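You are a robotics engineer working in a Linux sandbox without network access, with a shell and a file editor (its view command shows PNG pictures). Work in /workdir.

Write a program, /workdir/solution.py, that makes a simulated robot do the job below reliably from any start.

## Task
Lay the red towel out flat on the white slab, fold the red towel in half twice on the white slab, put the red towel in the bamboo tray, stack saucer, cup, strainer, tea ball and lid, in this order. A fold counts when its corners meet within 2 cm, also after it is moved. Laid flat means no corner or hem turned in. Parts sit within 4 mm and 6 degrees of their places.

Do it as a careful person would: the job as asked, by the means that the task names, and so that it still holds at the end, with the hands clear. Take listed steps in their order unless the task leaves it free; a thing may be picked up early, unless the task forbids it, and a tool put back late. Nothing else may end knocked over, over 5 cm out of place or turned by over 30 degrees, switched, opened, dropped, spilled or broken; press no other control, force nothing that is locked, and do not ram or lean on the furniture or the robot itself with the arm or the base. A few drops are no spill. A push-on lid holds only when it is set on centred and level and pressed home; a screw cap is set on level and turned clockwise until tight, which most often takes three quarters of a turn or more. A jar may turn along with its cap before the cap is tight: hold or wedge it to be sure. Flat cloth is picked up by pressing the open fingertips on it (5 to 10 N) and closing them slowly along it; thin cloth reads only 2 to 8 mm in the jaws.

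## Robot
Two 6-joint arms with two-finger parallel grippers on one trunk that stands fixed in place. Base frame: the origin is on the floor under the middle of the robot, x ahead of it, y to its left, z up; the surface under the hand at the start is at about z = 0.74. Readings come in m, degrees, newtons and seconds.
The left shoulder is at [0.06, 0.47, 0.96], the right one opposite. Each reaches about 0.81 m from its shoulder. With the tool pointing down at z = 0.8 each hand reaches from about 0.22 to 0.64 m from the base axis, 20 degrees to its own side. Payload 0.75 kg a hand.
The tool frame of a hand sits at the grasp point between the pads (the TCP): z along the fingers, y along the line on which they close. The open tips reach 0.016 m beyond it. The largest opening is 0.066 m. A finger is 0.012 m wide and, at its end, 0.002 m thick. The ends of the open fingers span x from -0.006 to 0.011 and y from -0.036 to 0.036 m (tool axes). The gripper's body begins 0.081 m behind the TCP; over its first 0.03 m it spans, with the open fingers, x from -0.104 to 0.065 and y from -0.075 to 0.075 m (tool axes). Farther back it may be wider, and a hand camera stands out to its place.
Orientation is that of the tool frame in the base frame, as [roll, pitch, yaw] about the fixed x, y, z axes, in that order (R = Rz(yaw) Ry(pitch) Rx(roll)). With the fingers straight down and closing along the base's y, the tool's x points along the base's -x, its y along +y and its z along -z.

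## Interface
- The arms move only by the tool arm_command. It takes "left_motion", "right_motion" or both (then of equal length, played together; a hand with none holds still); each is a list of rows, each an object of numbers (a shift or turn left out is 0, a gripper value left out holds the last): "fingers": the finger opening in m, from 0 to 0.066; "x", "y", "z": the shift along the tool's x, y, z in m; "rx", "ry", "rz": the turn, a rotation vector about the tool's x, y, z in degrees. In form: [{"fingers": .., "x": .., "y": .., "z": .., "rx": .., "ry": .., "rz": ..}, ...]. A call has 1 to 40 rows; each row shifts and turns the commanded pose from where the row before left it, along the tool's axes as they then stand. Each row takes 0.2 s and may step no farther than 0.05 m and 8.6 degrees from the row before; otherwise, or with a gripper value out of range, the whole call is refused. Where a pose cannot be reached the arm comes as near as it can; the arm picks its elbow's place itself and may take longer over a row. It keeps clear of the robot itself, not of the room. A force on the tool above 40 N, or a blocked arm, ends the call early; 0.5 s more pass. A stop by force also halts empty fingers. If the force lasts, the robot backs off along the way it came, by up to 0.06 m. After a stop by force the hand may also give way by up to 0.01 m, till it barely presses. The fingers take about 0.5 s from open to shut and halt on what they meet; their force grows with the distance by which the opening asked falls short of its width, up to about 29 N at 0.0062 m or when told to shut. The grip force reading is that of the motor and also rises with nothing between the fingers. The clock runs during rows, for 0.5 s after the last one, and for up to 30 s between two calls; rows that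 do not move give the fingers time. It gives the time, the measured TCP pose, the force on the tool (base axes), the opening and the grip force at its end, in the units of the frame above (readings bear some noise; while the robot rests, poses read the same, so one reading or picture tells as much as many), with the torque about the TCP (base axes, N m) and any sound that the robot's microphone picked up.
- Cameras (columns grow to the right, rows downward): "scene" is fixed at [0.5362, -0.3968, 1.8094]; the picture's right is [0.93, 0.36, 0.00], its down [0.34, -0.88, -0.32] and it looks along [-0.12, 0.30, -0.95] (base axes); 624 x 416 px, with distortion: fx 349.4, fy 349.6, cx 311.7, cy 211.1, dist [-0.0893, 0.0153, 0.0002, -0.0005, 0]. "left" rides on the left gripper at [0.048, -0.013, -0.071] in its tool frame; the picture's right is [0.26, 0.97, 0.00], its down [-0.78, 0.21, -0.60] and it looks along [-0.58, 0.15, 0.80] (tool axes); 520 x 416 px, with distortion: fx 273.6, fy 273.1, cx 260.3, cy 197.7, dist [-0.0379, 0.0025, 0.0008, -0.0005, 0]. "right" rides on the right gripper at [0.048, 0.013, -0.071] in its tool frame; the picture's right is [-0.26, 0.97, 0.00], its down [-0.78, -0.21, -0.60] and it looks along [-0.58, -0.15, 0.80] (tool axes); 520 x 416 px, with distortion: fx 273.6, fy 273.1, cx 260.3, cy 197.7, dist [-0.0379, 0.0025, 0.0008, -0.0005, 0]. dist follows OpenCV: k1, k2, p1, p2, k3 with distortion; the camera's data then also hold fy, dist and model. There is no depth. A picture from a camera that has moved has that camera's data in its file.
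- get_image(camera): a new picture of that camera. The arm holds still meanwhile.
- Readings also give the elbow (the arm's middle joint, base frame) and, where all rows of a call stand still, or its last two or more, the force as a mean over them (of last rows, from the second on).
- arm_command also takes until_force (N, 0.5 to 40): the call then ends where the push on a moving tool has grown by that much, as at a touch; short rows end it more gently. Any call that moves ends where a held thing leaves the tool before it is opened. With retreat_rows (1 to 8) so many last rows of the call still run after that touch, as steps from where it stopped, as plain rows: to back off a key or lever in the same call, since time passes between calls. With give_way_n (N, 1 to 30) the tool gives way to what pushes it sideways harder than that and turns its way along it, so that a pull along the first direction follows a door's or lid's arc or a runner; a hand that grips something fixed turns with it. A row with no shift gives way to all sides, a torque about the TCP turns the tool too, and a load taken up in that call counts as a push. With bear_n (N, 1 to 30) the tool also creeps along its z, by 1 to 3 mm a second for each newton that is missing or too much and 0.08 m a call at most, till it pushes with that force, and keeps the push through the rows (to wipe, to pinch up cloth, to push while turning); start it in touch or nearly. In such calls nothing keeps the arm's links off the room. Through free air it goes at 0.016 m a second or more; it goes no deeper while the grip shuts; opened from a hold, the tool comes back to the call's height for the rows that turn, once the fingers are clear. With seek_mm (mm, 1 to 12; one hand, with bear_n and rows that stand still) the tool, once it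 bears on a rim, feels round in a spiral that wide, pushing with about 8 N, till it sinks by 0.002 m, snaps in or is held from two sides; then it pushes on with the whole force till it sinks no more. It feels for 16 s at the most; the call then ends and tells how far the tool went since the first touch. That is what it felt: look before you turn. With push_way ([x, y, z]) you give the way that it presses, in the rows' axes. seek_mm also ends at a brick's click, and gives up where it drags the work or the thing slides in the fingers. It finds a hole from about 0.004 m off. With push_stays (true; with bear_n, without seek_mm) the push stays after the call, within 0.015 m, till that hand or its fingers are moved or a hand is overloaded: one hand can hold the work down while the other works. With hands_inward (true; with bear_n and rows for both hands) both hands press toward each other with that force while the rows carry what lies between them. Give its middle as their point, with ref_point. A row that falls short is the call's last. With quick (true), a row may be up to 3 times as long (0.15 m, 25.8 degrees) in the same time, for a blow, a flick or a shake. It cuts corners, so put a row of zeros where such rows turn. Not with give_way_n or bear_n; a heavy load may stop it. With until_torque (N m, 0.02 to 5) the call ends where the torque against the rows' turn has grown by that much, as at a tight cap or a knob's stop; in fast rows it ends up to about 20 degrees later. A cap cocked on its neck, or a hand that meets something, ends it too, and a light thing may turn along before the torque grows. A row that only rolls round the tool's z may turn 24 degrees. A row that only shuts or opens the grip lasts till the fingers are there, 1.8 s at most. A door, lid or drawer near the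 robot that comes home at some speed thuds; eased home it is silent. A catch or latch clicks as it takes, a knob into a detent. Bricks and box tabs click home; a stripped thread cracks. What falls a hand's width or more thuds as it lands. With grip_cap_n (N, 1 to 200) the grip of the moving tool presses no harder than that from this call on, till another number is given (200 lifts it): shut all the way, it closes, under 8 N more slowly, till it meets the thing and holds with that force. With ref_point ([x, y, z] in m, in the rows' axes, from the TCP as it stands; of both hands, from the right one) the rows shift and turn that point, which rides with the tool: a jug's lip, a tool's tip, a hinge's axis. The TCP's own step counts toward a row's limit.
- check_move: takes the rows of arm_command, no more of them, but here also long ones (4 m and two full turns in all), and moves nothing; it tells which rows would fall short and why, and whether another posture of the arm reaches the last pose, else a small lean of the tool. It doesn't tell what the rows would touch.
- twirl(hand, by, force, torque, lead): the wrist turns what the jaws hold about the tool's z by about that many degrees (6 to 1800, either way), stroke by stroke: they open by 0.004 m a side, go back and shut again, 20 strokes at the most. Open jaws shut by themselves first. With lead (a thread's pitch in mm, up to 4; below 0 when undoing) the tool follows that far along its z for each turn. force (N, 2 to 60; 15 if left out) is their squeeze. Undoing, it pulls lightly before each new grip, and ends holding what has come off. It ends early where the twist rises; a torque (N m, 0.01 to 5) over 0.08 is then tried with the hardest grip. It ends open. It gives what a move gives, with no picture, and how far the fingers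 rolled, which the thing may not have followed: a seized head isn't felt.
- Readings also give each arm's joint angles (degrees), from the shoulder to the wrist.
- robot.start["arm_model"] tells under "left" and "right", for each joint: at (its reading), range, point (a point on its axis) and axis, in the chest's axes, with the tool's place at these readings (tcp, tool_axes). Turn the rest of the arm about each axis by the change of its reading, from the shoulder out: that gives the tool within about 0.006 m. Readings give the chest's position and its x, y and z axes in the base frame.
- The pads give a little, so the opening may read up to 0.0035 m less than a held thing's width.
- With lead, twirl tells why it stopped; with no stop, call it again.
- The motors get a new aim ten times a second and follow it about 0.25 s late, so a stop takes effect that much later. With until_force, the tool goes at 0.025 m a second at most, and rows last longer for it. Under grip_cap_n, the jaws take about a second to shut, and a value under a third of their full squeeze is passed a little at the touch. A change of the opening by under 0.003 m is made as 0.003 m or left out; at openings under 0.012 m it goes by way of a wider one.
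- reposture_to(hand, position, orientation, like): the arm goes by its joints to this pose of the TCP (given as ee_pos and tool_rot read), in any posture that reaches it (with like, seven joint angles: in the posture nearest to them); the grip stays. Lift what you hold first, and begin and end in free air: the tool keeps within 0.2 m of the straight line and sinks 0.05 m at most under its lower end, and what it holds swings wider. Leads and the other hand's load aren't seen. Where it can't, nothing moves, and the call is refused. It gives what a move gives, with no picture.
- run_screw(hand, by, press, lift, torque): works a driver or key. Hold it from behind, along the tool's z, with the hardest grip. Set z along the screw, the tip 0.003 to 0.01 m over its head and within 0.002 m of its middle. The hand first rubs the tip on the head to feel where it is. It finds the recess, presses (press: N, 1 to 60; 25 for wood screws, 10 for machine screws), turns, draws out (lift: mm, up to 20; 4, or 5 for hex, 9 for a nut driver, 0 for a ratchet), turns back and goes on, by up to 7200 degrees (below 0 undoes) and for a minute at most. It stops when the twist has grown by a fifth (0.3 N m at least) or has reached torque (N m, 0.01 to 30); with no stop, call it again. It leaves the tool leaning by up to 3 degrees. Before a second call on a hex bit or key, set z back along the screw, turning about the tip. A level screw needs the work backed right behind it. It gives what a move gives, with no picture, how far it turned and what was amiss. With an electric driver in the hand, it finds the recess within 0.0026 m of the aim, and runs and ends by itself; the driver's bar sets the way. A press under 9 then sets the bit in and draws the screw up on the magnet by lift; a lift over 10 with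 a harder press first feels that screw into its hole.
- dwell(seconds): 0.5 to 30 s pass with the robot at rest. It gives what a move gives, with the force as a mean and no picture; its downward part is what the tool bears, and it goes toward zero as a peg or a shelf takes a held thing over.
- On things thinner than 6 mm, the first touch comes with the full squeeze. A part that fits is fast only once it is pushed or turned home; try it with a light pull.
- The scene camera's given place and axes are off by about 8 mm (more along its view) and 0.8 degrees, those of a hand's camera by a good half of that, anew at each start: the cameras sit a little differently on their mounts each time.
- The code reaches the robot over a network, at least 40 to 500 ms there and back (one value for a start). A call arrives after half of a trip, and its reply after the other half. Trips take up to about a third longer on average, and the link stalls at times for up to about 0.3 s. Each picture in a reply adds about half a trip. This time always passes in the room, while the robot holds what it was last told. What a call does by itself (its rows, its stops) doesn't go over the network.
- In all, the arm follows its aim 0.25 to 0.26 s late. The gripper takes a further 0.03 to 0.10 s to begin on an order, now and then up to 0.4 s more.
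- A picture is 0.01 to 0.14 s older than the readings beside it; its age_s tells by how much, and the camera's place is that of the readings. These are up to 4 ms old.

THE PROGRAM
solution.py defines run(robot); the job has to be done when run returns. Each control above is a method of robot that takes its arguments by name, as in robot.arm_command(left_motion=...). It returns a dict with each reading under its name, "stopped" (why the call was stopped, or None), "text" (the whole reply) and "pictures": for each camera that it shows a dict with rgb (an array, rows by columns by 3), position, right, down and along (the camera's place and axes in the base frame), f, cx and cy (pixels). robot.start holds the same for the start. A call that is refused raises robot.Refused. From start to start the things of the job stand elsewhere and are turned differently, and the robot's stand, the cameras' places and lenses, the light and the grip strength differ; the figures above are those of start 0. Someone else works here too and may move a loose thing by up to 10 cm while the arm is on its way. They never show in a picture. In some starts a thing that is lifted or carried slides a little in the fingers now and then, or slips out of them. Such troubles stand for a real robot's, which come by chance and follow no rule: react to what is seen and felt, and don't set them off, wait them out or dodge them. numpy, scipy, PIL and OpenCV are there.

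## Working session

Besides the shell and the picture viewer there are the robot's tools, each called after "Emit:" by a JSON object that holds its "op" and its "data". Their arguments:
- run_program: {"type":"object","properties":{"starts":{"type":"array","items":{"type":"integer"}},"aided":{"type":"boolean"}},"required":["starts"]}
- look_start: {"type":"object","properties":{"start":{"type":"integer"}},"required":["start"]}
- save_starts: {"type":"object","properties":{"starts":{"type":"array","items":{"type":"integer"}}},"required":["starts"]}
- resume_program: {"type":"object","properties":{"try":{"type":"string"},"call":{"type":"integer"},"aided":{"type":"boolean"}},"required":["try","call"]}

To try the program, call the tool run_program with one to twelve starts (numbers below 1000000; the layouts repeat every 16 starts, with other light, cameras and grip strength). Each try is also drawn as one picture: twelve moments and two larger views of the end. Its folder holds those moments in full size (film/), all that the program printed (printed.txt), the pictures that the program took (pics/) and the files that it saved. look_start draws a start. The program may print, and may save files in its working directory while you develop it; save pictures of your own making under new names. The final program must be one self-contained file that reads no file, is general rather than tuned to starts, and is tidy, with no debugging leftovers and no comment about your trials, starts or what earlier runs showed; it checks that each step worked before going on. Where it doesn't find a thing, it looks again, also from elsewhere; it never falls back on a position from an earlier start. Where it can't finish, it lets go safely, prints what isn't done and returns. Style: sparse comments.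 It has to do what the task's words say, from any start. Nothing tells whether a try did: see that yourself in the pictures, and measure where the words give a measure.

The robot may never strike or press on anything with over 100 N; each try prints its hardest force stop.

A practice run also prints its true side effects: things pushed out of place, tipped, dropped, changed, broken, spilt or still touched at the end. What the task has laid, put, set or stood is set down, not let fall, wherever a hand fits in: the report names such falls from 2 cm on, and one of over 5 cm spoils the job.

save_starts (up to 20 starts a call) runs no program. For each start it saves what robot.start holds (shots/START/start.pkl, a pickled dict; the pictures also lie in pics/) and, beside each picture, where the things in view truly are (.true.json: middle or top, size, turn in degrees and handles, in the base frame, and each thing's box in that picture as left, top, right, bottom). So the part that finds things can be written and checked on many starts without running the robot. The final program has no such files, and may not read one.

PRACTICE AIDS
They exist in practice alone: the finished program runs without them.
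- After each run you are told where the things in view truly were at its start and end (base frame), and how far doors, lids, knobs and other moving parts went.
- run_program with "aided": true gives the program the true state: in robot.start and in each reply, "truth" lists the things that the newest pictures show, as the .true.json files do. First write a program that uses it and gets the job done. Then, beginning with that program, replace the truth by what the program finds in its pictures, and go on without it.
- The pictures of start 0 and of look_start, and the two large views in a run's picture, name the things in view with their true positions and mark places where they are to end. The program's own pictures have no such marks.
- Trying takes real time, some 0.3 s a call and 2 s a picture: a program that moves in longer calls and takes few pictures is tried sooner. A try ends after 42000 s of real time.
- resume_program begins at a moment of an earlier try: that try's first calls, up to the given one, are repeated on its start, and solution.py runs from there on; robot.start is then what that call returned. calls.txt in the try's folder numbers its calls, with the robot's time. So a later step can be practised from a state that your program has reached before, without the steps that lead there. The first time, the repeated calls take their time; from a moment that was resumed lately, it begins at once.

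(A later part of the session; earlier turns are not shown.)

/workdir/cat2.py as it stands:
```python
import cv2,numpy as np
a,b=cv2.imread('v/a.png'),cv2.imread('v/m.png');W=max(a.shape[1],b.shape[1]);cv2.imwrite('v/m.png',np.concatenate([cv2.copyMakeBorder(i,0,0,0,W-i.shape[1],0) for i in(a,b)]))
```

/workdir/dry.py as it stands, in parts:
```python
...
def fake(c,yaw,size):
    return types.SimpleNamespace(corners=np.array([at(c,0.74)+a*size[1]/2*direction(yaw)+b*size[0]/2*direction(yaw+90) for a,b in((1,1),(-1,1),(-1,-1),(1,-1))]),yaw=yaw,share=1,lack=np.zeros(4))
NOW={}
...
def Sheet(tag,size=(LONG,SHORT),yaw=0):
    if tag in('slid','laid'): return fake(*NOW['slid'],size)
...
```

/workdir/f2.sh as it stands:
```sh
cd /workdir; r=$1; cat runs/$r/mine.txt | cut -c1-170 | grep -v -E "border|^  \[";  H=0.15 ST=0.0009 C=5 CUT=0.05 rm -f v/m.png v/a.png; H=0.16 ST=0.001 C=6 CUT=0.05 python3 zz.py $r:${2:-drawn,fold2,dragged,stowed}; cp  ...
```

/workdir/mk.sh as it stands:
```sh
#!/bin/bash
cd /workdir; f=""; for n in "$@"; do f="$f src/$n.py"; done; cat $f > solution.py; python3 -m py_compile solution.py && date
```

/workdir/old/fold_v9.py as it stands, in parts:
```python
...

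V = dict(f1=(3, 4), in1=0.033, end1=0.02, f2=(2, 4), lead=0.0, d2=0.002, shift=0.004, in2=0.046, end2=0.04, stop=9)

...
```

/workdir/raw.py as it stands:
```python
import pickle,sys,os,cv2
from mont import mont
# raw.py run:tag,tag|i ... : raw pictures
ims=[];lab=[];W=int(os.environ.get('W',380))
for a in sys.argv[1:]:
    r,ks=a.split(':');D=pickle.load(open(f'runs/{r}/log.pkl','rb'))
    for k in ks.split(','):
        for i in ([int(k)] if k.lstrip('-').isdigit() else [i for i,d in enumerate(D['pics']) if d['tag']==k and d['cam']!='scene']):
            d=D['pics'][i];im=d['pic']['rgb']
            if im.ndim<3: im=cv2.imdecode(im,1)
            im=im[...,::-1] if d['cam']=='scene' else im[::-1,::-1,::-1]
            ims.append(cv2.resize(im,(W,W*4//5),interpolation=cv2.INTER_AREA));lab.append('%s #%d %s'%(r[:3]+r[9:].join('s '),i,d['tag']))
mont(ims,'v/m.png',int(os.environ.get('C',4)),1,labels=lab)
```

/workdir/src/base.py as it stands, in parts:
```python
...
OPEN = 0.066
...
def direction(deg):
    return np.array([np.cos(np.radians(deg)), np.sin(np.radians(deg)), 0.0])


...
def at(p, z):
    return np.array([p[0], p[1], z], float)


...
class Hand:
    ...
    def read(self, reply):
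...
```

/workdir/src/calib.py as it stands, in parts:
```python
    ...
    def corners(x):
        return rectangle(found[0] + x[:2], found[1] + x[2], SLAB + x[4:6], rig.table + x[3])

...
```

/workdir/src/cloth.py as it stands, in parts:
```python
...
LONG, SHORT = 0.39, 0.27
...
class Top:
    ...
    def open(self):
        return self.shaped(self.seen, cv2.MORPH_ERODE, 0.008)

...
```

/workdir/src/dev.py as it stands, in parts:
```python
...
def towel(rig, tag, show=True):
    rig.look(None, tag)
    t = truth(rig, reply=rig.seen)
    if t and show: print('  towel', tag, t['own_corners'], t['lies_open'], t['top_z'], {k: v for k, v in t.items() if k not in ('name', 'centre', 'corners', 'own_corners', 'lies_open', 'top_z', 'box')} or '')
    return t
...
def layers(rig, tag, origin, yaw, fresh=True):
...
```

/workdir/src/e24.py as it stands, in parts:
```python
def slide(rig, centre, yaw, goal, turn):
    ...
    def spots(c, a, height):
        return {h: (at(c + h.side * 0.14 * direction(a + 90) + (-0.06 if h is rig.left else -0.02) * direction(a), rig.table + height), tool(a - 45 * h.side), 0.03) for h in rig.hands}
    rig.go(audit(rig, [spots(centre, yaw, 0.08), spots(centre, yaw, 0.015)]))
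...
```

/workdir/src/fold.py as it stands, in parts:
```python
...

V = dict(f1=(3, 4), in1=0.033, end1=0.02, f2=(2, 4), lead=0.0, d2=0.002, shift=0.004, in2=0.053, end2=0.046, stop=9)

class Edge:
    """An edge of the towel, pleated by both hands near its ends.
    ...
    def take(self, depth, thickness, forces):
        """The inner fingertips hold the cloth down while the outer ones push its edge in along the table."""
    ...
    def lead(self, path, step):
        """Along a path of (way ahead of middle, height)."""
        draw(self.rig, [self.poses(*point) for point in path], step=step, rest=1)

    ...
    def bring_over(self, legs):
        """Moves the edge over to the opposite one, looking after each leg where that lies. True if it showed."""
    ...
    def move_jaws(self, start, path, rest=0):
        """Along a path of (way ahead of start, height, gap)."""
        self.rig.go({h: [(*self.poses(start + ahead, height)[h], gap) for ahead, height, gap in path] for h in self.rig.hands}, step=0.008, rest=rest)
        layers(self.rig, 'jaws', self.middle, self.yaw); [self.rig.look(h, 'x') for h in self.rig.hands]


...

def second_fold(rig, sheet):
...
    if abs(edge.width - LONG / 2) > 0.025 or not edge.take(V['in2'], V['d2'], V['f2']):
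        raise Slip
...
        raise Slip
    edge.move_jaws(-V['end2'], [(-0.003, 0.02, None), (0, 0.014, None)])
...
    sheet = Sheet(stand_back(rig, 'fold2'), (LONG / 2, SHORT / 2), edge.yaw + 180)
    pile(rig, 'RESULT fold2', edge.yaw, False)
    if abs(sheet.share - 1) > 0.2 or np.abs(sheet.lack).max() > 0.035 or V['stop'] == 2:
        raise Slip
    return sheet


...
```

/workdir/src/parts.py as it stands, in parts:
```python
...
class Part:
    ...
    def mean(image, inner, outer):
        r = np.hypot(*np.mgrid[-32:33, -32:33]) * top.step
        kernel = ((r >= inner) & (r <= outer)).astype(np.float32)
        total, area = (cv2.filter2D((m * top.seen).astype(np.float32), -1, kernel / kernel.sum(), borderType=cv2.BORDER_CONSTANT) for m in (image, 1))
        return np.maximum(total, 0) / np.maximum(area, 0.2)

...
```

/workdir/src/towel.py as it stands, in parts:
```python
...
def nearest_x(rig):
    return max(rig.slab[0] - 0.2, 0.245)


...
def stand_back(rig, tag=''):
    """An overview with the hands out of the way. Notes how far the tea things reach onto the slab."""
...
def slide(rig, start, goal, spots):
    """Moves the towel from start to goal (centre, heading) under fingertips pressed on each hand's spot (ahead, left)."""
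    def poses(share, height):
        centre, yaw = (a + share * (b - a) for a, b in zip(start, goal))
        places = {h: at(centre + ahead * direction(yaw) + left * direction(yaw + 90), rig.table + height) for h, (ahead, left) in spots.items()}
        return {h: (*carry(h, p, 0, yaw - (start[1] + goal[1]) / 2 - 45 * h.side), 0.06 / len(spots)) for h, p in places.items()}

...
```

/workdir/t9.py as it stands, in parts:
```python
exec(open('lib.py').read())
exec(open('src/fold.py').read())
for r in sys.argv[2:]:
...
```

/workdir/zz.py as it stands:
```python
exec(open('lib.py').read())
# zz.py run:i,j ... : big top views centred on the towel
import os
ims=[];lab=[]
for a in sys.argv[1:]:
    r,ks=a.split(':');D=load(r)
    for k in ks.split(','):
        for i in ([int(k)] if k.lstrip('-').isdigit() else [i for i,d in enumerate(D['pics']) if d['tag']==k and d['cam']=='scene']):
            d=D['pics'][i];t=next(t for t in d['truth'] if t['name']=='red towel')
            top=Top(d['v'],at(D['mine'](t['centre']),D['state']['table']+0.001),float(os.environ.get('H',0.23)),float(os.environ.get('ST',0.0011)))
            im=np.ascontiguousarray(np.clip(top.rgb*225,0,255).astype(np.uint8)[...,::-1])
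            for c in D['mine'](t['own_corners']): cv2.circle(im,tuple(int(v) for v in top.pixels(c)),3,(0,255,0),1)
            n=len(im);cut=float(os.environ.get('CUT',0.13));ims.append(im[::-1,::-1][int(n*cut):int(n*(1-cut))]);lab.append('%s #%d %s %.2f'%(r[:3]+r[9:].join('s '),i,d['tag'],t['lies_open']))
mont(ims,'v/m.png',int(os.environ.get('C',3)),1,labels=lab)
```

View /workdir/v/m.png

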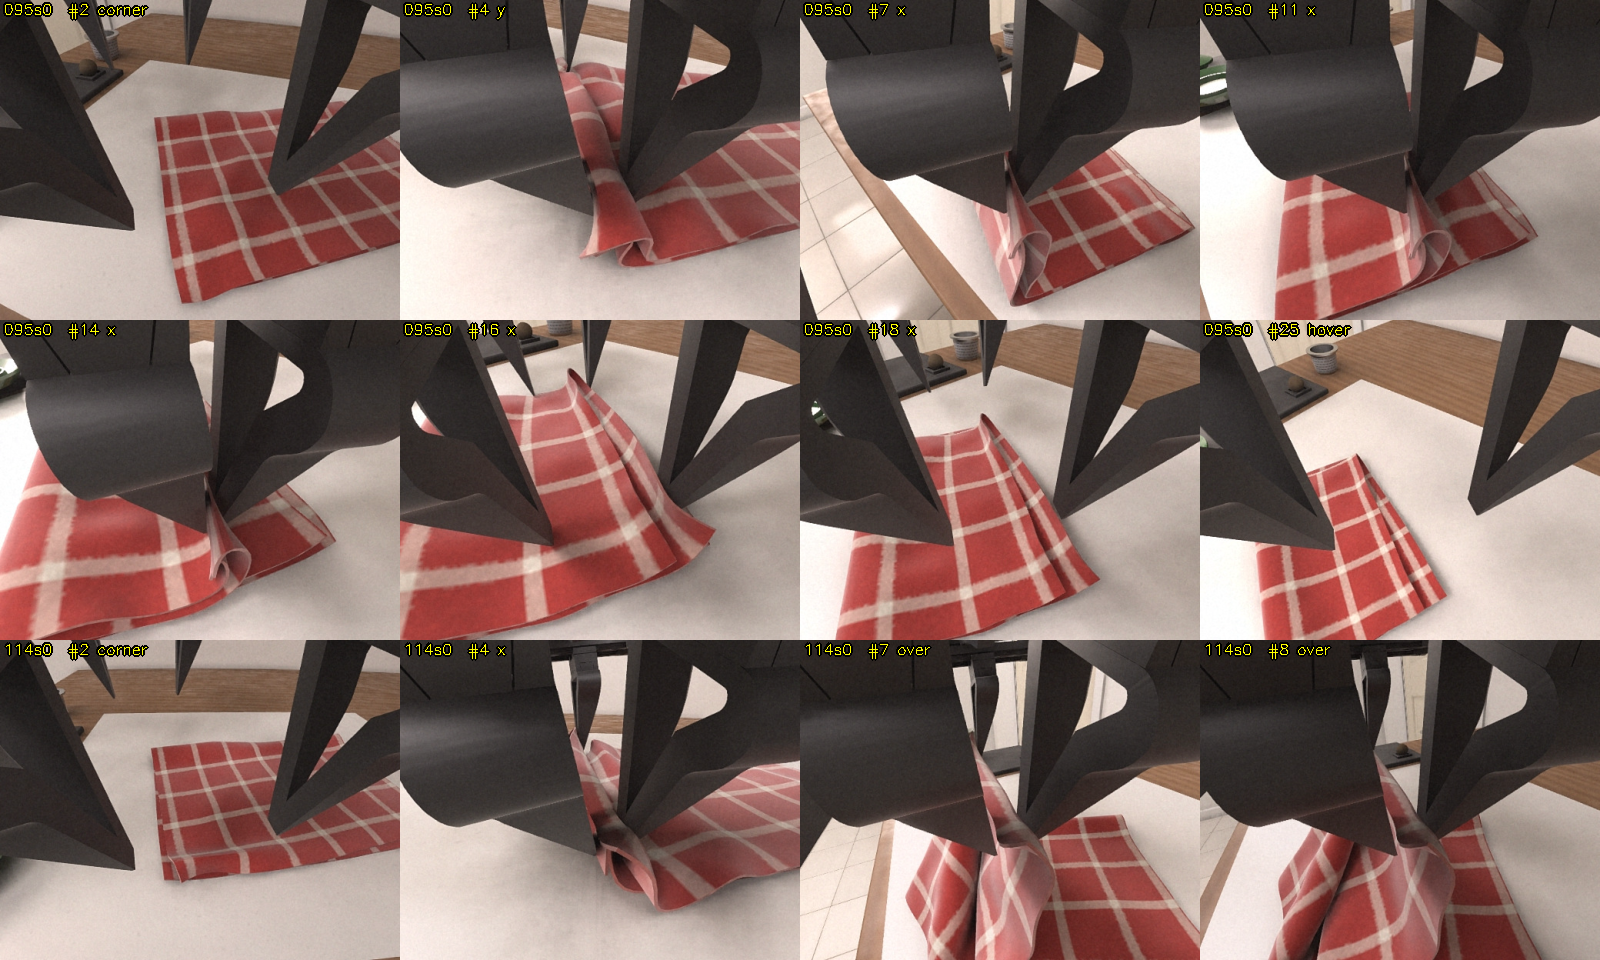

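```bash
cd /workdir; cp src/fold.py old/fold_v9.py; python3 - <<'E'
s=open('src/fold.py').read()
a=s.index('def second_fold'); b=s.index("    sheet = Sheet(stand_back(rig, 'fold2')")
s=s[:a]+'''def second_fold(rig, sheet):
    """Turns the towel's left side toward the robot, and folds that over onto the far one."""
    goal = at([nearest_x(rig) + 0.165, min(-0.02, rig.border - 0.2)], rig.table)
    slide(rig, (at(sheet.corners.mean(0), rig.table), sheet.yaw), (goal, 86.0), {rig.right: (0, 0)})
    sheet = Sheet(stand_back(rig, 'spun'), (LONG / 2, SHORT))
    layers(rig, 'spun', goal, sheet.yaw, False)
    edge = Edge(rig, sheet.corners[1:3], (0.018, 0.026))
    if abs(edge.width - LONG / 2) > 0.025 or not edge.take(V['in2'], V['d2'], V['f2']):
        raise Slip
    edge.lead([(V['in2'] - 0.008, 0.02), (0.02, 0.035)], 0.012)
    edge.middle = edge.middle + 0.238 * direction(edge.yaw)
    layers(rig, 'drawn', edge.middle, edge.yaw)
    if not edge.bring_over([[(-0.195, 0.064), (-0.15, 0.087)], [(-0.1, 0.08)], [(-0.066, 0.053)], [(-0.052, 0.029)]]):
        raise Slip
    edge.move_jaws(-V['end2'], [(-0.003, 0.02, None), (0, 0.014, None)])
    edge.move_jaws(-V['end2'], [(0.003, 0.014, 0.012), (0.012, 0.015, 0.03), (0.03, 0.016, OPEN)], 4)
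    edge.move_jaws(-V['end2'], [(0.06, 0.018, OPEN), (0.07, 0.06, OPEN)])
'''+s[b:]
s=s.replace("in2=0.046, end2=0.04","in2=0.053, end2=0.046")
open('src/fold.py','w').write(s)
s=open('src/towel.py').read()
s=s.replace("- 45 * h.side), 0.03) for h","- 45 * h.side), 0.06 / len(spots)) for h")
open('src/towel.py','w').write(s)
E
cat dry.py | head -60; python3 dry.py | tail -30; echo "dict()" > variant.txt; ./mk.sh base cam calib cloth dev towel flat tray fold e49
```

```text
import pickle,sys,traceback,types
exec(''.join(open(f'src/{n}.py').read() for n in 'base cam calib cloth towel flat tray fold'.split()))
import builtins
P=builtins.print
def print(*a,**k): pass
mine=lambda r,c:np.array([np.array([0.455,0.015,0.74])-0.097*direction(60)]*4)
pile=layers=close_look=from_corner=held_corners=tell=lambda *a,**k: ""
truth=lambda *a,**k: {"own_corners":0}; Rig.seen=None
start=pickle.load(open('shots/0/start.pkl','rb'))
W={}
def send(self,tracks,free=True,gain=1,**o):
    st=[f for f in traceback.extract_stack() if f.name not in('send','go','draw','<module>','lead','settle')]
    key='/'.join('%s:%d'%(f.name,f.lineno) for f in st[-2:]); w=W.setdefault(key,[1,99,1,1,0])
    for steps in zip(*tracks.values()):
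        for h,(q,g) in zip(tracks,steps):
            h.q=h.aim=h.order=h.slack=q
            if g is not None: h.gap=max(g,0.002)
        B=[h.balls(*h.pose,h.gap) for h in self.hands]
        w[0]=min(w[0],space(*B)); w[1]=min([w[1]]+[np.degrees(min((h.q-LOW).min(),(HIGH-h.q).min())) for h in tracks])
        for c,r in B:
            w[2]=min(w[2],(np.hypot(np.maximum(c[:,0]-0.185,0),np.maximum(c[:,2]-0.833,0))-r).min()); w[3]=min(w[3],(c[:,2]-r)[np.r_[:14,22]].min()-0.74)
        w[4]=max([w[4]]+[np.degrees(np.arccos(min(-h.pose[1][2,2],1))) for h in tracks])
    return True
Rig.send=send
Rig.fingers=lambda s,hs,o,**k:[setattr(h,'gap',o) for h in hs]
def fake(c,yaw,size):
    return types.SimpleNamespace(corners=np.array([at(c,0.74)+a*size[1]/2*direction(yaw)+b*size[0]/2*direction(yaw+90) for a,b in((1,1),(-1,1),(-1,-1),(1,-1))]),yaw=yaw,share=1,lack=np.zeros(4))
NOW={}
def see_corner(rig,h,guess,yaw,tag=''):
    NOW[h]=guess
    if tag and NOW["w"]<0.22: NOW[rig.left]=guess+NOW["w"]*direction(yaw)
    elif h is rig.right: NOW["w"]=dist(guess,NOW[rig.left])
    return guess,yaw,30
_slide=slide
def slide(rig,a,b,s): NOW['slid']=b; _slide(rig,a,b,s)
def stand_back(rig,tag=''): park(rig); return tag
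def Sheet(tag,size=(LONG,SHORT),yaw=0):
    if tag in('slid','laid'): return fake(*NOW['slid'],size)
    m,y,w=edge_between(NOW[rig.left],NOW[rig.right]); return fake(m-(-0.0975 if tag=='fold1' else 0.0675)*direction(y),yaw,size)
Rig.look=lambda *a:None
def Top(v,c,*a): return types.SimpleNamespace(rim=np.array([c]*30))
find_corners=lambda t:[]
fit_corner=lambda top,g,yaw,*a:(g,yaw,30)
find_tray=lambda rig:(np.array([nearest_x(rig) + 0.182, min(-0.45, rig.slab[1] - 0.43), rig.table]), 0.0)
for sx,sy,b,DY in ((0.448,-0.02,0.24,10),(0.448,0.03,0.145,0),(0.448,0.08,0.2,-8),(0.498,-0.07,0.23,10),(0.498,0.03,0.24,0)):
    rig=Rig(types.SimpleNamespace(start=start)); rig.slab=np.array([sx,sy,0.74]); rig.border=sy+b; park(rig); W.clear(); P('==',sx,sy,b)
    s=fake([near_hem(rig)+0.135,lane(rig)],0,(LONG,SHORT))
    try:
        for k in range(4*len(sys.argv[1:])): sweep(rig,s,k); park(rig)
        turned_in(rig,s); park(rig); square_up(rig,s,0,0); park(rig)
        for h in rig.hands: h.gap=0.002
        lay_out(rig); park(rig)
        stow(rig,second_fold(rig,first_fold(rig,s)))
    except (Trouble,Slip): P(traceback.format_exc()[-400:])
    for k,w in W.items():
        if w[0]<0.012 or w[1]<0.3 or w[2]<0.012 or w[3]<0.02 or w[4]>35: P('  %-42s apart %.0f joint %.1f stand %.0f low %.0f tilt %.0f'%(k,w[0]*1e3,w[1],w[2]*1e3,w[3]*1e3,w[4]))
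             ~~~~~~~~~~~^^^^^^^^^^^^^^^^^^^^^^^
  File "<string>", line 1330, in second_fold
  File "<string>", line 1177, in __init__
  File "<string>", line 180, in ease
Trouble: the left hand does not reach [0.16 0.01 0.82]

  lay_out:992/stretch:950                    apart 253 joint 7.7 stand 213 low 351 tilt 40
  lay_out:992/stretch:952                    apart 261 joint 5.3 stand 285 low 353 tilt 39
  lay_out:993                                apart 177 joint 6.2 stand 106 low 87 tilt 46
  first_fold:1305                            apart 51 joint 3.9 stand 25 low 62 tilt 50
  land:1247/swing:1242                       apart 86 joint 1.1 stand 304 low 408 tilt 48
  first_fold:1308/land:1250                  apart 88 joint 3.0 stand 220 low 231 tilt 36
== 0.498 0.03 0.24
  lay_out:992/stretch:950                    apart 243 joint 22.7 stand 213 low 352 tilt 35
  lay_out:992/stretch:952                    apart 253 joint 24.0 stand 325 low 359 tilt 35
  lay_out:993                                apart 177 joint 6.3 stand 106 low 87 tilt 37
  first_fold:1305                            apart 53 joint 3.2 stand 24 low 62 tilt 50
  land:1247/swing:1242                       apart 89 joint 0.8 stand 298 low 408 tilt 48
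  second_fold:1330/__init__:1177             apart 65 joint 4.0 stand -6 low 150 tilt 8
  second_fold:1331/take:1210                 apart 38 joint 1.8 stand -27 low 76 tilt 16
  second_fold:1331/take:1212                 apart 33 joint 1.9 stand -27 low 63 tilt 16
  second_fold:1331/take:1219                 apart 25 joint 1.3 stand -27 low 59 tilt 16
  second_fold:1331/take:1224                 apart 21 joint -18.8 stand -31 low 60 tilt 23
  second_fold:1333                           apart 31 joint 0.7 stand -27 low 68 tilt 18
  second_fold:1336/bring_over:1274           apart 39 joint 8.4 stand -18 low 89 tilt 16
  stow:1378/take_spine:1362                  apart 416 joint 29.9 stand 5 low 100 tilt 7
  stow:1378/take_spine:1364                  apart 434 joint 25.9 stand -12 low 70 tilt 7
  stow:1378/take_spine:1367                  apart 444 joint 22.3 stand -16 low 61 tilt 20
  stow:1381                                  apart 436 joint 23.3 stand -16 low 70 tilt 20
  stow:1384                                  apart 439 joint 16.5 stand 4 low 95 tilt 16
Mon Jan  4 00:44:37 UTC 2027
```

```bash
cd /workdir; python3 - <<'E'
s=open('dry.py').read()
s=s.replace("    if tag in('slid','laid')","    if tag=='spun': return fake(NOW['slid'][0],NOW['slid'][1]-90,size)\n    if tag in('slid','laid')")
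s=s.replace("or w[4]>35:","or w[4]>50:")
open('dry.py','w').write(s)
E
python3 dry.py | tail -30
```

```text
== 0.448 -0.02 0.24
  land:1247/swing:1242                       apart 97 joint 0.0 stand 300 low 409 tilt 47
== 0.448 0.03 0.145
  first_fold:1303/take:1219                  apart 94 joint 0.2 stand 14 low 36 tilt 21
  first_fold:1305                            apart 61 joint 1.7 stand 19 low 62 tilt 51
== 0.448 0.08 0.2
  land:1247/swing:1242                       apart 97 joint 0.0 stand 300 low 409 tilt 47
== 0.498 -0.07 0.23
  first_fold:1305                            apart 51 joint 3.9 stand 25 low 62 tilt 50
== 0.498 0.03 0.24
  first_fold:1305                            apart 53 joint 3.2 stand 24 low 62 tilt 50
```

Emit:
{"op": "resume_program", "data": {"try": "114_start0", "call": 148, "aided": true}}

```text
start 0: the program ran to its end; ended at 347 s after 69 calls; force stops 0; side effects: towel tray was pushed out of place; picture: runs/116_start0/film.png
truly, at the start (base frame, m): red towel middle [0.526, 0.111, 0.76], its own corners [[0.582, 0.207, 0.742], [0.473, 0.121, 0.741], [0.503, -0.007, 0.741], [0.597, 0.148, 0.744]], 25% lying open; white slab top [0.448, -0.02, 0.74], turned -90.0 degrees; towel tray top [0.464, -0.36, 0.746], turned -104.0 degrees; green saucer middle [0.318, 0.258, 0.757], turned -25.0 degrees; green tea cup middle [0.421, 0.372, 0.783], turned -90.0 degrees; tea strainer middle [0.634, 0.316, 0.761], turned 72.0 degrees; pressed tea ball middle [0.535, 0.277, 0.762], turned -91.0 degrees; green cup lid middle [0.309, 0.372, 0.766], turned 86.0 degrees; tea board middle [0.423, 0.325, 0.747], turned -90.0 degrees
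truly, at the end (base frame, m): red towel middle [0.443, -0.442, 0.751], its own corners [[0.548, -0.393, 0.758], [0.536, -0.411, 0.767], [0.544, -0.391, 0.747], [0.538, -0.389, 0.754]], 26% lying open; white slab top [0.448, -0.02, 0.74], turned -90.0 degrees; towel tray top [0.425, -0.448, 0.746], turned -90.0 degrees; green saucer middle [0.318, 0.258, 0.757], turned -25.0 degrees; green tea cup middle [0.421, 0.372, 0.783], turned -90.0 degrees; tea strainer middle [0.634, 0.316, 0.761], turned 72.0 degrees; pressed tea ball middle [0.535, 0.277, 0.762], turned -91.0 degrees; green cup lid middle [0.309, 0.372, 0.766], turned 86.0 degrees; bamboo tray middle [0.425, -0.448, 0.751], turned -90.0 degrees; tea board middle [0.423, 0.325, 0.747], turned -90.0 degrees
RESULT fold2 t=302 pairs 27 11 cross 16 25 all 27 [[2, -11, 6], [-4, 7, 25], [-4, -1, 1], [6, 5, 4]]
RESULT stowed t=347 pairs 23 9 cross 11 29 all 29 [[3, -6, 18], [-15, 5, 27], [5, -2, 7], [7, 4, 14]]
```

```bash
cd /workdir; W=280 bash f2.sh 116_start0 spun,drawn,fold2,dragged,stowed x,hover
```

```text
VARIANT dict()
   sheet 1.036 yaw 8 [ 97.  97. 129. 111.] [17.  2.  9. -8.] [ 5.  7. 10. 11.]
   sheet 1.028 yaw -37 [117.  98.  99. 129.] [-5. 15.  8.  6.] [10.  4.  7. 11.]
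spun t=262 pairs 16 20 cross 259 264 all 272 [[-116, -107, 8], [-128, -98, 4], [135, -109, 1], [143, -98, 15]]
    corner left [360. 124.] yaw -33 legs 40
    corner right [254. -23.] yaw -37 legs 46
   pleat left -16 0.0115 [-1.3 -0.3  2.1] [ 4.  -3.2  3.5]
   pleat right 12 0.0137 [-7.8  2.4  2.7] [-6.3 -9.2 18.5]
taken t=275 pairs 31 19 cross 222 223 all 229 [[39, -94, 31], [33, -82, 3], [254, -112, 1], [261, -100, 14]] hands [49, 68, 3] [47, -64, 6] 0.0033 0.0073
drawn t=277 pairs 33 18 cross 233 239 all 242 [[-220, -96, 57], [-232, -83, 29], [4, -115, 1], [9, -105, 15]] hands [-218, 66, 34] [-218, -65, 30] 0.0032 0.0063
    over right [ 464. -175.] yaw 64 legs 15
over -36 False t=280 pairs 33 18 cross 187 189 all 191 [[-152, -97, 112], [-164, -84, 85], [2, -115, 1], [8, -105, 15]]
    over right [ 449. -185.] yaw 54 legs 24
over -36 True t=282 pairs 32 18 cross 146 147 all 152 [[-119, -80, 108], [-131, -65, 82], [-13, -98, 1], [-7, -88, 15]]
    over right [ 449. -185.] yaw 54 legs 30
over -36 True t=284 pairs 32 17 cross 94 86 all 99 [[-75, -94, 78], [-81, -79, 50], [-13, -98, 1], [-7, -88, 14]]
    over right [ 450. -185.] yaw 56 legs 37
over -36 True t=286 pairs 33 16 cross 68 59 all 70 [[-63, -101, 50], [-66, -85, 22], [-13, -99, 1], [-8, -89, 13]]
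jaws t=289 pairs 30 15 cross 51 49 all 52 [[-51, -98, 38], [-59, -84, 13], [-13, -99, 1], [-8, -91, 12]] hands [-46, 66, 12] [-47, -65, 15] 0.0032 0.0046
jaws t=292 pairs 41 10 cross 16 40 all 43 [[-8, -111, 14], [-44, -96, 27], [-15, -105, 1], [-8, -98, 4]] hands [-14, 64, 23] [-18, -67, 15] 0.0658 0.0657
jaws t=296 pairs 27 11 cross 16 25 all 27 [[-3, -118, 6], [-10, -101, 25], [-9, -109, 1], [1, -103, 4]] hands [22, 68, 47] [27, -65, 61] 0.066 0.0657
   sheet 1.139 yaw 122 [100. 102. 123. 118.] [-6. 18. -5.  3.] [ 4.  5. 22.  6.]
RESULT fold2 t=302 pairs 27 11 cross 16 25 all 27 [[2, -11, 6], [-4, 7, 25], [-4, -1, 1], [6, 5, 4]]
      at [ 439. -191.] top 0.769 gap 0.0657
   tray [ 0.4309 -0.4478  0.7581] 0.0 0.95
   tray [ 0.4328 -0.4518  0.7581] -1.5 0.86
spine shut t=318 pairs 31 11 cross 16 27 all 31 [[7, -10, 5], [-12, 5, 25], [-1, -1, 1], [6, 6, 4]]
      at [ 440. -195.] top 0.774 gap 0.0029
dragged t=328 pairs 30 11 cross 15 29 all 30 [[7, -8, 7], [-16, 3, 24], [2, -1, 1], [7, 7, 6]]
      at [ 527. -174.] top 0.801 gap 0.0029
   sheet 1.078 yaw -101 [105. 118. 124. 103.] [1. 3. 6. 4.] [ 7. 10.  7.  4.]
RESULT stowed t=347 pairs 23 9 cross 11 29 all 29 [[3, -6, 18], [-15, 5, 27], [5, -2, 7], [7, 4, 14]]
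      at [ 547. -396.] top 0.776 gap 0.066
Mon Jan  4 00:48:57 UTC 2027
```

View /workdir/v/m.png

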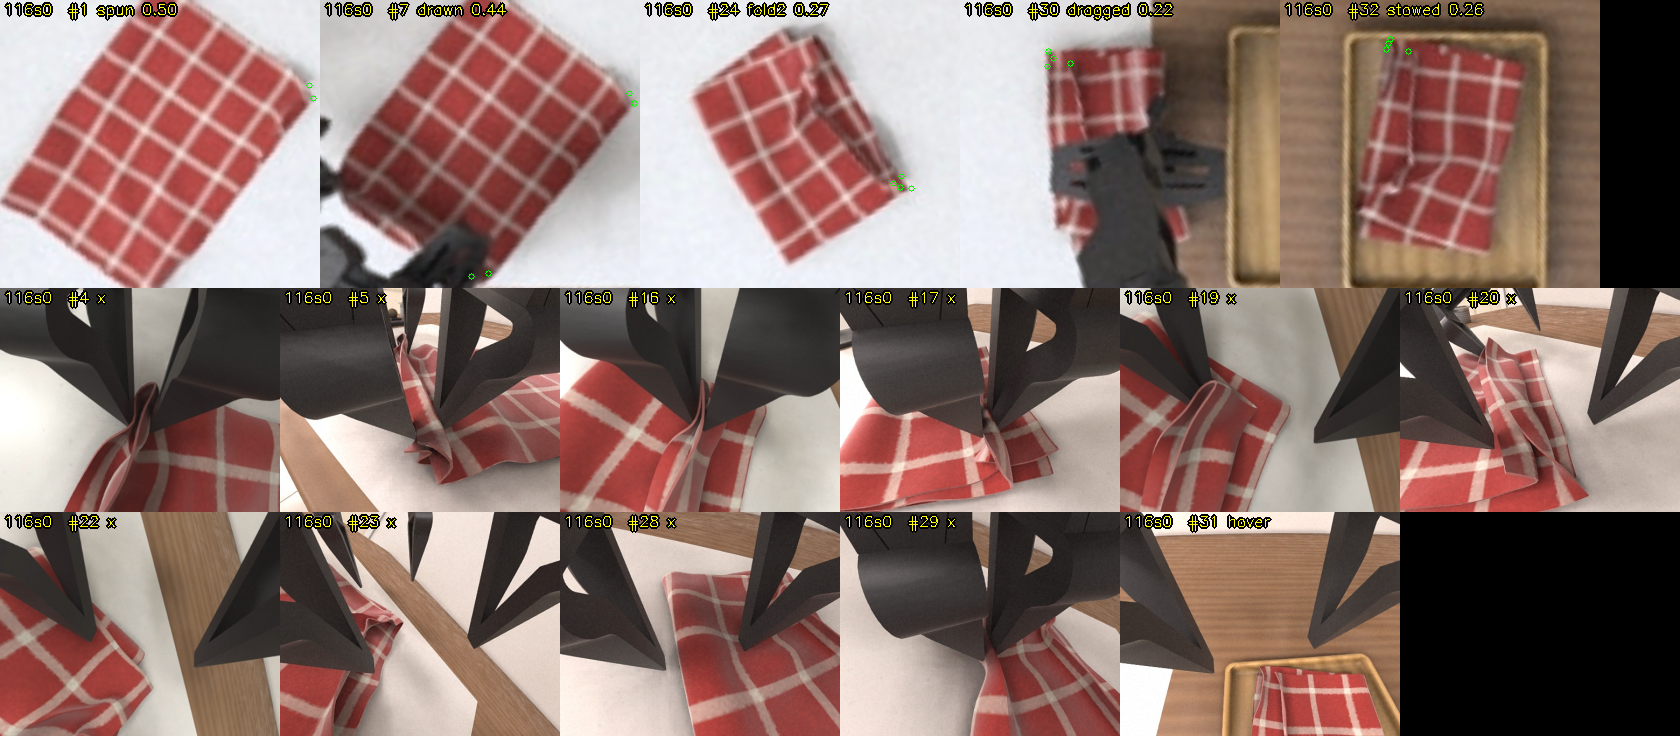

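```bash
cd /workdir; cat src/e53.py; cut -c1-200 runs/115_start0/mine.txt; W=330 C=5 python3 raw.py 115_start0:x
```

```text
class Far(Edge):
    def __init__(self, rig, ends, inset=0.022):
        self.rig, self.insets, self.tilts = rig, (inset, inset), {h: 0 for h in rig.hands}
        self.yaw = yaw = edge_between(*ends)[1] + 180
        above = [at(end + 0.015 * direction(yaw), rig.table + 0.085) for end in ends]
        rig.go({h: (p, h.ease(p, self.tool(h, p, 0)), OPEN) for h, p in zip(rig.hands, above)}, rest=1)
        ends = [fit_corner(Top(rig.look(h, 'corner'), at(end, rig.table + 0.002), 0.13, 0.0008), end, yaw, -h.side)[0] for h, end in zip(rig.hands, ends)]
        middle, yaw, self.width = edge_between(*ends); self.yaw = yaw + 180
        self.apart, self.middle = self.width - 2 * inset, at(middle, rig.table)
    def spot(self, h, ahead, height):
        return self.middle + ahead * direction(self.yaw) - h.side * self.apart / 2 * direction(self.yaw + 90) + height * UP
    def tool(self, h, p, tilt):
        return tool(self.yaw + 90 * h.side, tilt)

def job(rig):
    resume(rig, '087'); V.update(variant())
    sheet = Sheet(stand_back(rig, 'laid'))
    edge = Far(rig, sheet.corners[[0, 3]]); keep_ = edge.middle, edge.apart
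    edge.take(V['in1'], 0.001, (3, 3)); edge.middle, edge.apart = keep_
    edge.lead([(0.036, 0.025), (0.06, 0.07), (0.115, 0.1)], 0.014)
    ends = list(sheet.corners[[1, 2]])
    for leg in [(-0.1, 0.095), (-0.06, 0.065)], [(-0.04, 0.035)], [(-V['end1'], 0.016)]:
        middle, yaw, _ = edge_between(*ends); edge.middle, edge.yaw = at(middle, rig.table), yaw + 180
        edge.lead(leg, 0.014)
        seen = [see_corner(rig, h, end, yaw, 'over') for h, end in zip(rig.hands, ends)]
        ends = [point if legs > 15 and dist(point, end) < 0.025 else end for end, (point, _, legs) in zip(ends, seen)]
        layers(rig, 'over', edge.middle, edge.yaw, False)
    edge.move_jaws(-V['end1'], [(0, 0.014, None)])
    edge.move_jaws(-V['end1'], [(-0.005, 0.015, 0.014), (-0.018, 0.018, 0.04)], 6)
    edge.move_jaws(-V['end1'], [(0.02, 0.018, 0.04), (0.035, 0.018, 0.04)])
    edge.move_jaws(-V['end1'], [(0.035, 0.06, 0.04)])
    Sheet(stand_back(rig, 'fold1'), (LONG, SHORT / 2))
    layers(rig, 'RESULT fold1', edge.middle, edge.yaw, False)
VARIANT dict(end1=0.025)
  [laid t=178] [[551, 155, 5], [536, -236, 1], [270, -236, 2], [287, 141, 20]] open 0.96 top 0.76
   border 0.236
   sheet 0.999 yaw -2 [ 99. 104.  99. 110.] [8. 8. 7. 1.] [3. 6. 8. 5.]
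   pleat left 0 0.0112 [-1.5 -0.4  0.1] [-8.5  6.6  6.7]
   pleat right 0 0.0133 [0.2 0.8 0.2] [-5.9 -2.   5. ]
taken t=192 pairs 376 383 cross 234 237 all 462 [[26, -190, 1], [28, 186, 4], [264, 205, 2], [259, -177, 21]] hands [27, -174, 1] [29, 174, 2] 0.0027 0.0021
    over left [286. 143.] yaw -2 legs 35
    over right [ 260. -237.] yaw -4 legs 42
over t=198 pairs 374 380 cross 71 98 all 398 [[-59, -191, 68], [-62, 183, 68], [10, 195, 2], [-6, -184, 21]]
    over left [288. 143.] yaw -0 legs 20
    over right [ 259. -239.] yaw -0 legs 32
over t=200 pairs 377 379 cross 34 53 all 387 [[-42, -190, 37], [-42, 187, 35], [-1, 193, 2], [-12, -186, 22]]
    over left [288. 145.] yaw -2 legs 18
    over right [ 256. -240.] yaw -2 legs 25
over t=202 pairs 375 384 cross 22 31 all 385 [[-26, -190, 16], [-24, 185, 17], [1, 193, 1], [-3, -190, 16]]
jaws t=203 pairs 375 384 cross 26 30 all 385 [[-25, -190, 15], [-26, 185, 14], [0, 194, 2], [2, -190, 11]] hands [-23, -174, 14] [-25, 173, 13] 0.0027 0.0021
jaws t=206 pairs 361 382 cross 52 56 all 382 [[-51, -180, 5], [-53, 181, 5], [1, 193, 5], [-1, -189, 14]] hands [-45, -175, 18] [-44, 174, 16] 0.0398 0.0396
jaws t=209 pairs 379 383 cross 26 44 all 385 [[-21, -191, 10], [-42, 188, 6], [1, 193, 5], [4, -190, 5]] hands [10, -172, 19] [8, 173, 22] 0.0398 0.0396
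jaws t=212 pairs 379 383 cross 26 44 all 385 [[-21, -191, 10], [-42, 188, 6], [1, 193, 5], [4, -190, 5]] hands [9, -176, 58] [11, 175, 60] 0.0398 0.0396
  [fold1 t=216] [[310, 141, 10], [301, -238, 6], [257, -240, 5], [285, 142, 5]] open 0.44 top 0.758
   border 0.236
   sheet 0.908 yaw -4 [107.  91. 101. 100.] [16.  6. 20. -5.] [ 3. 10.  7. 10.]
RESULT fold1 t=216 pairs 379 383 cross 26 44 all 385 [[-21, -191, 10], [-42, 188, 6], [1, 193, 5], [4, -190, 5]]
```

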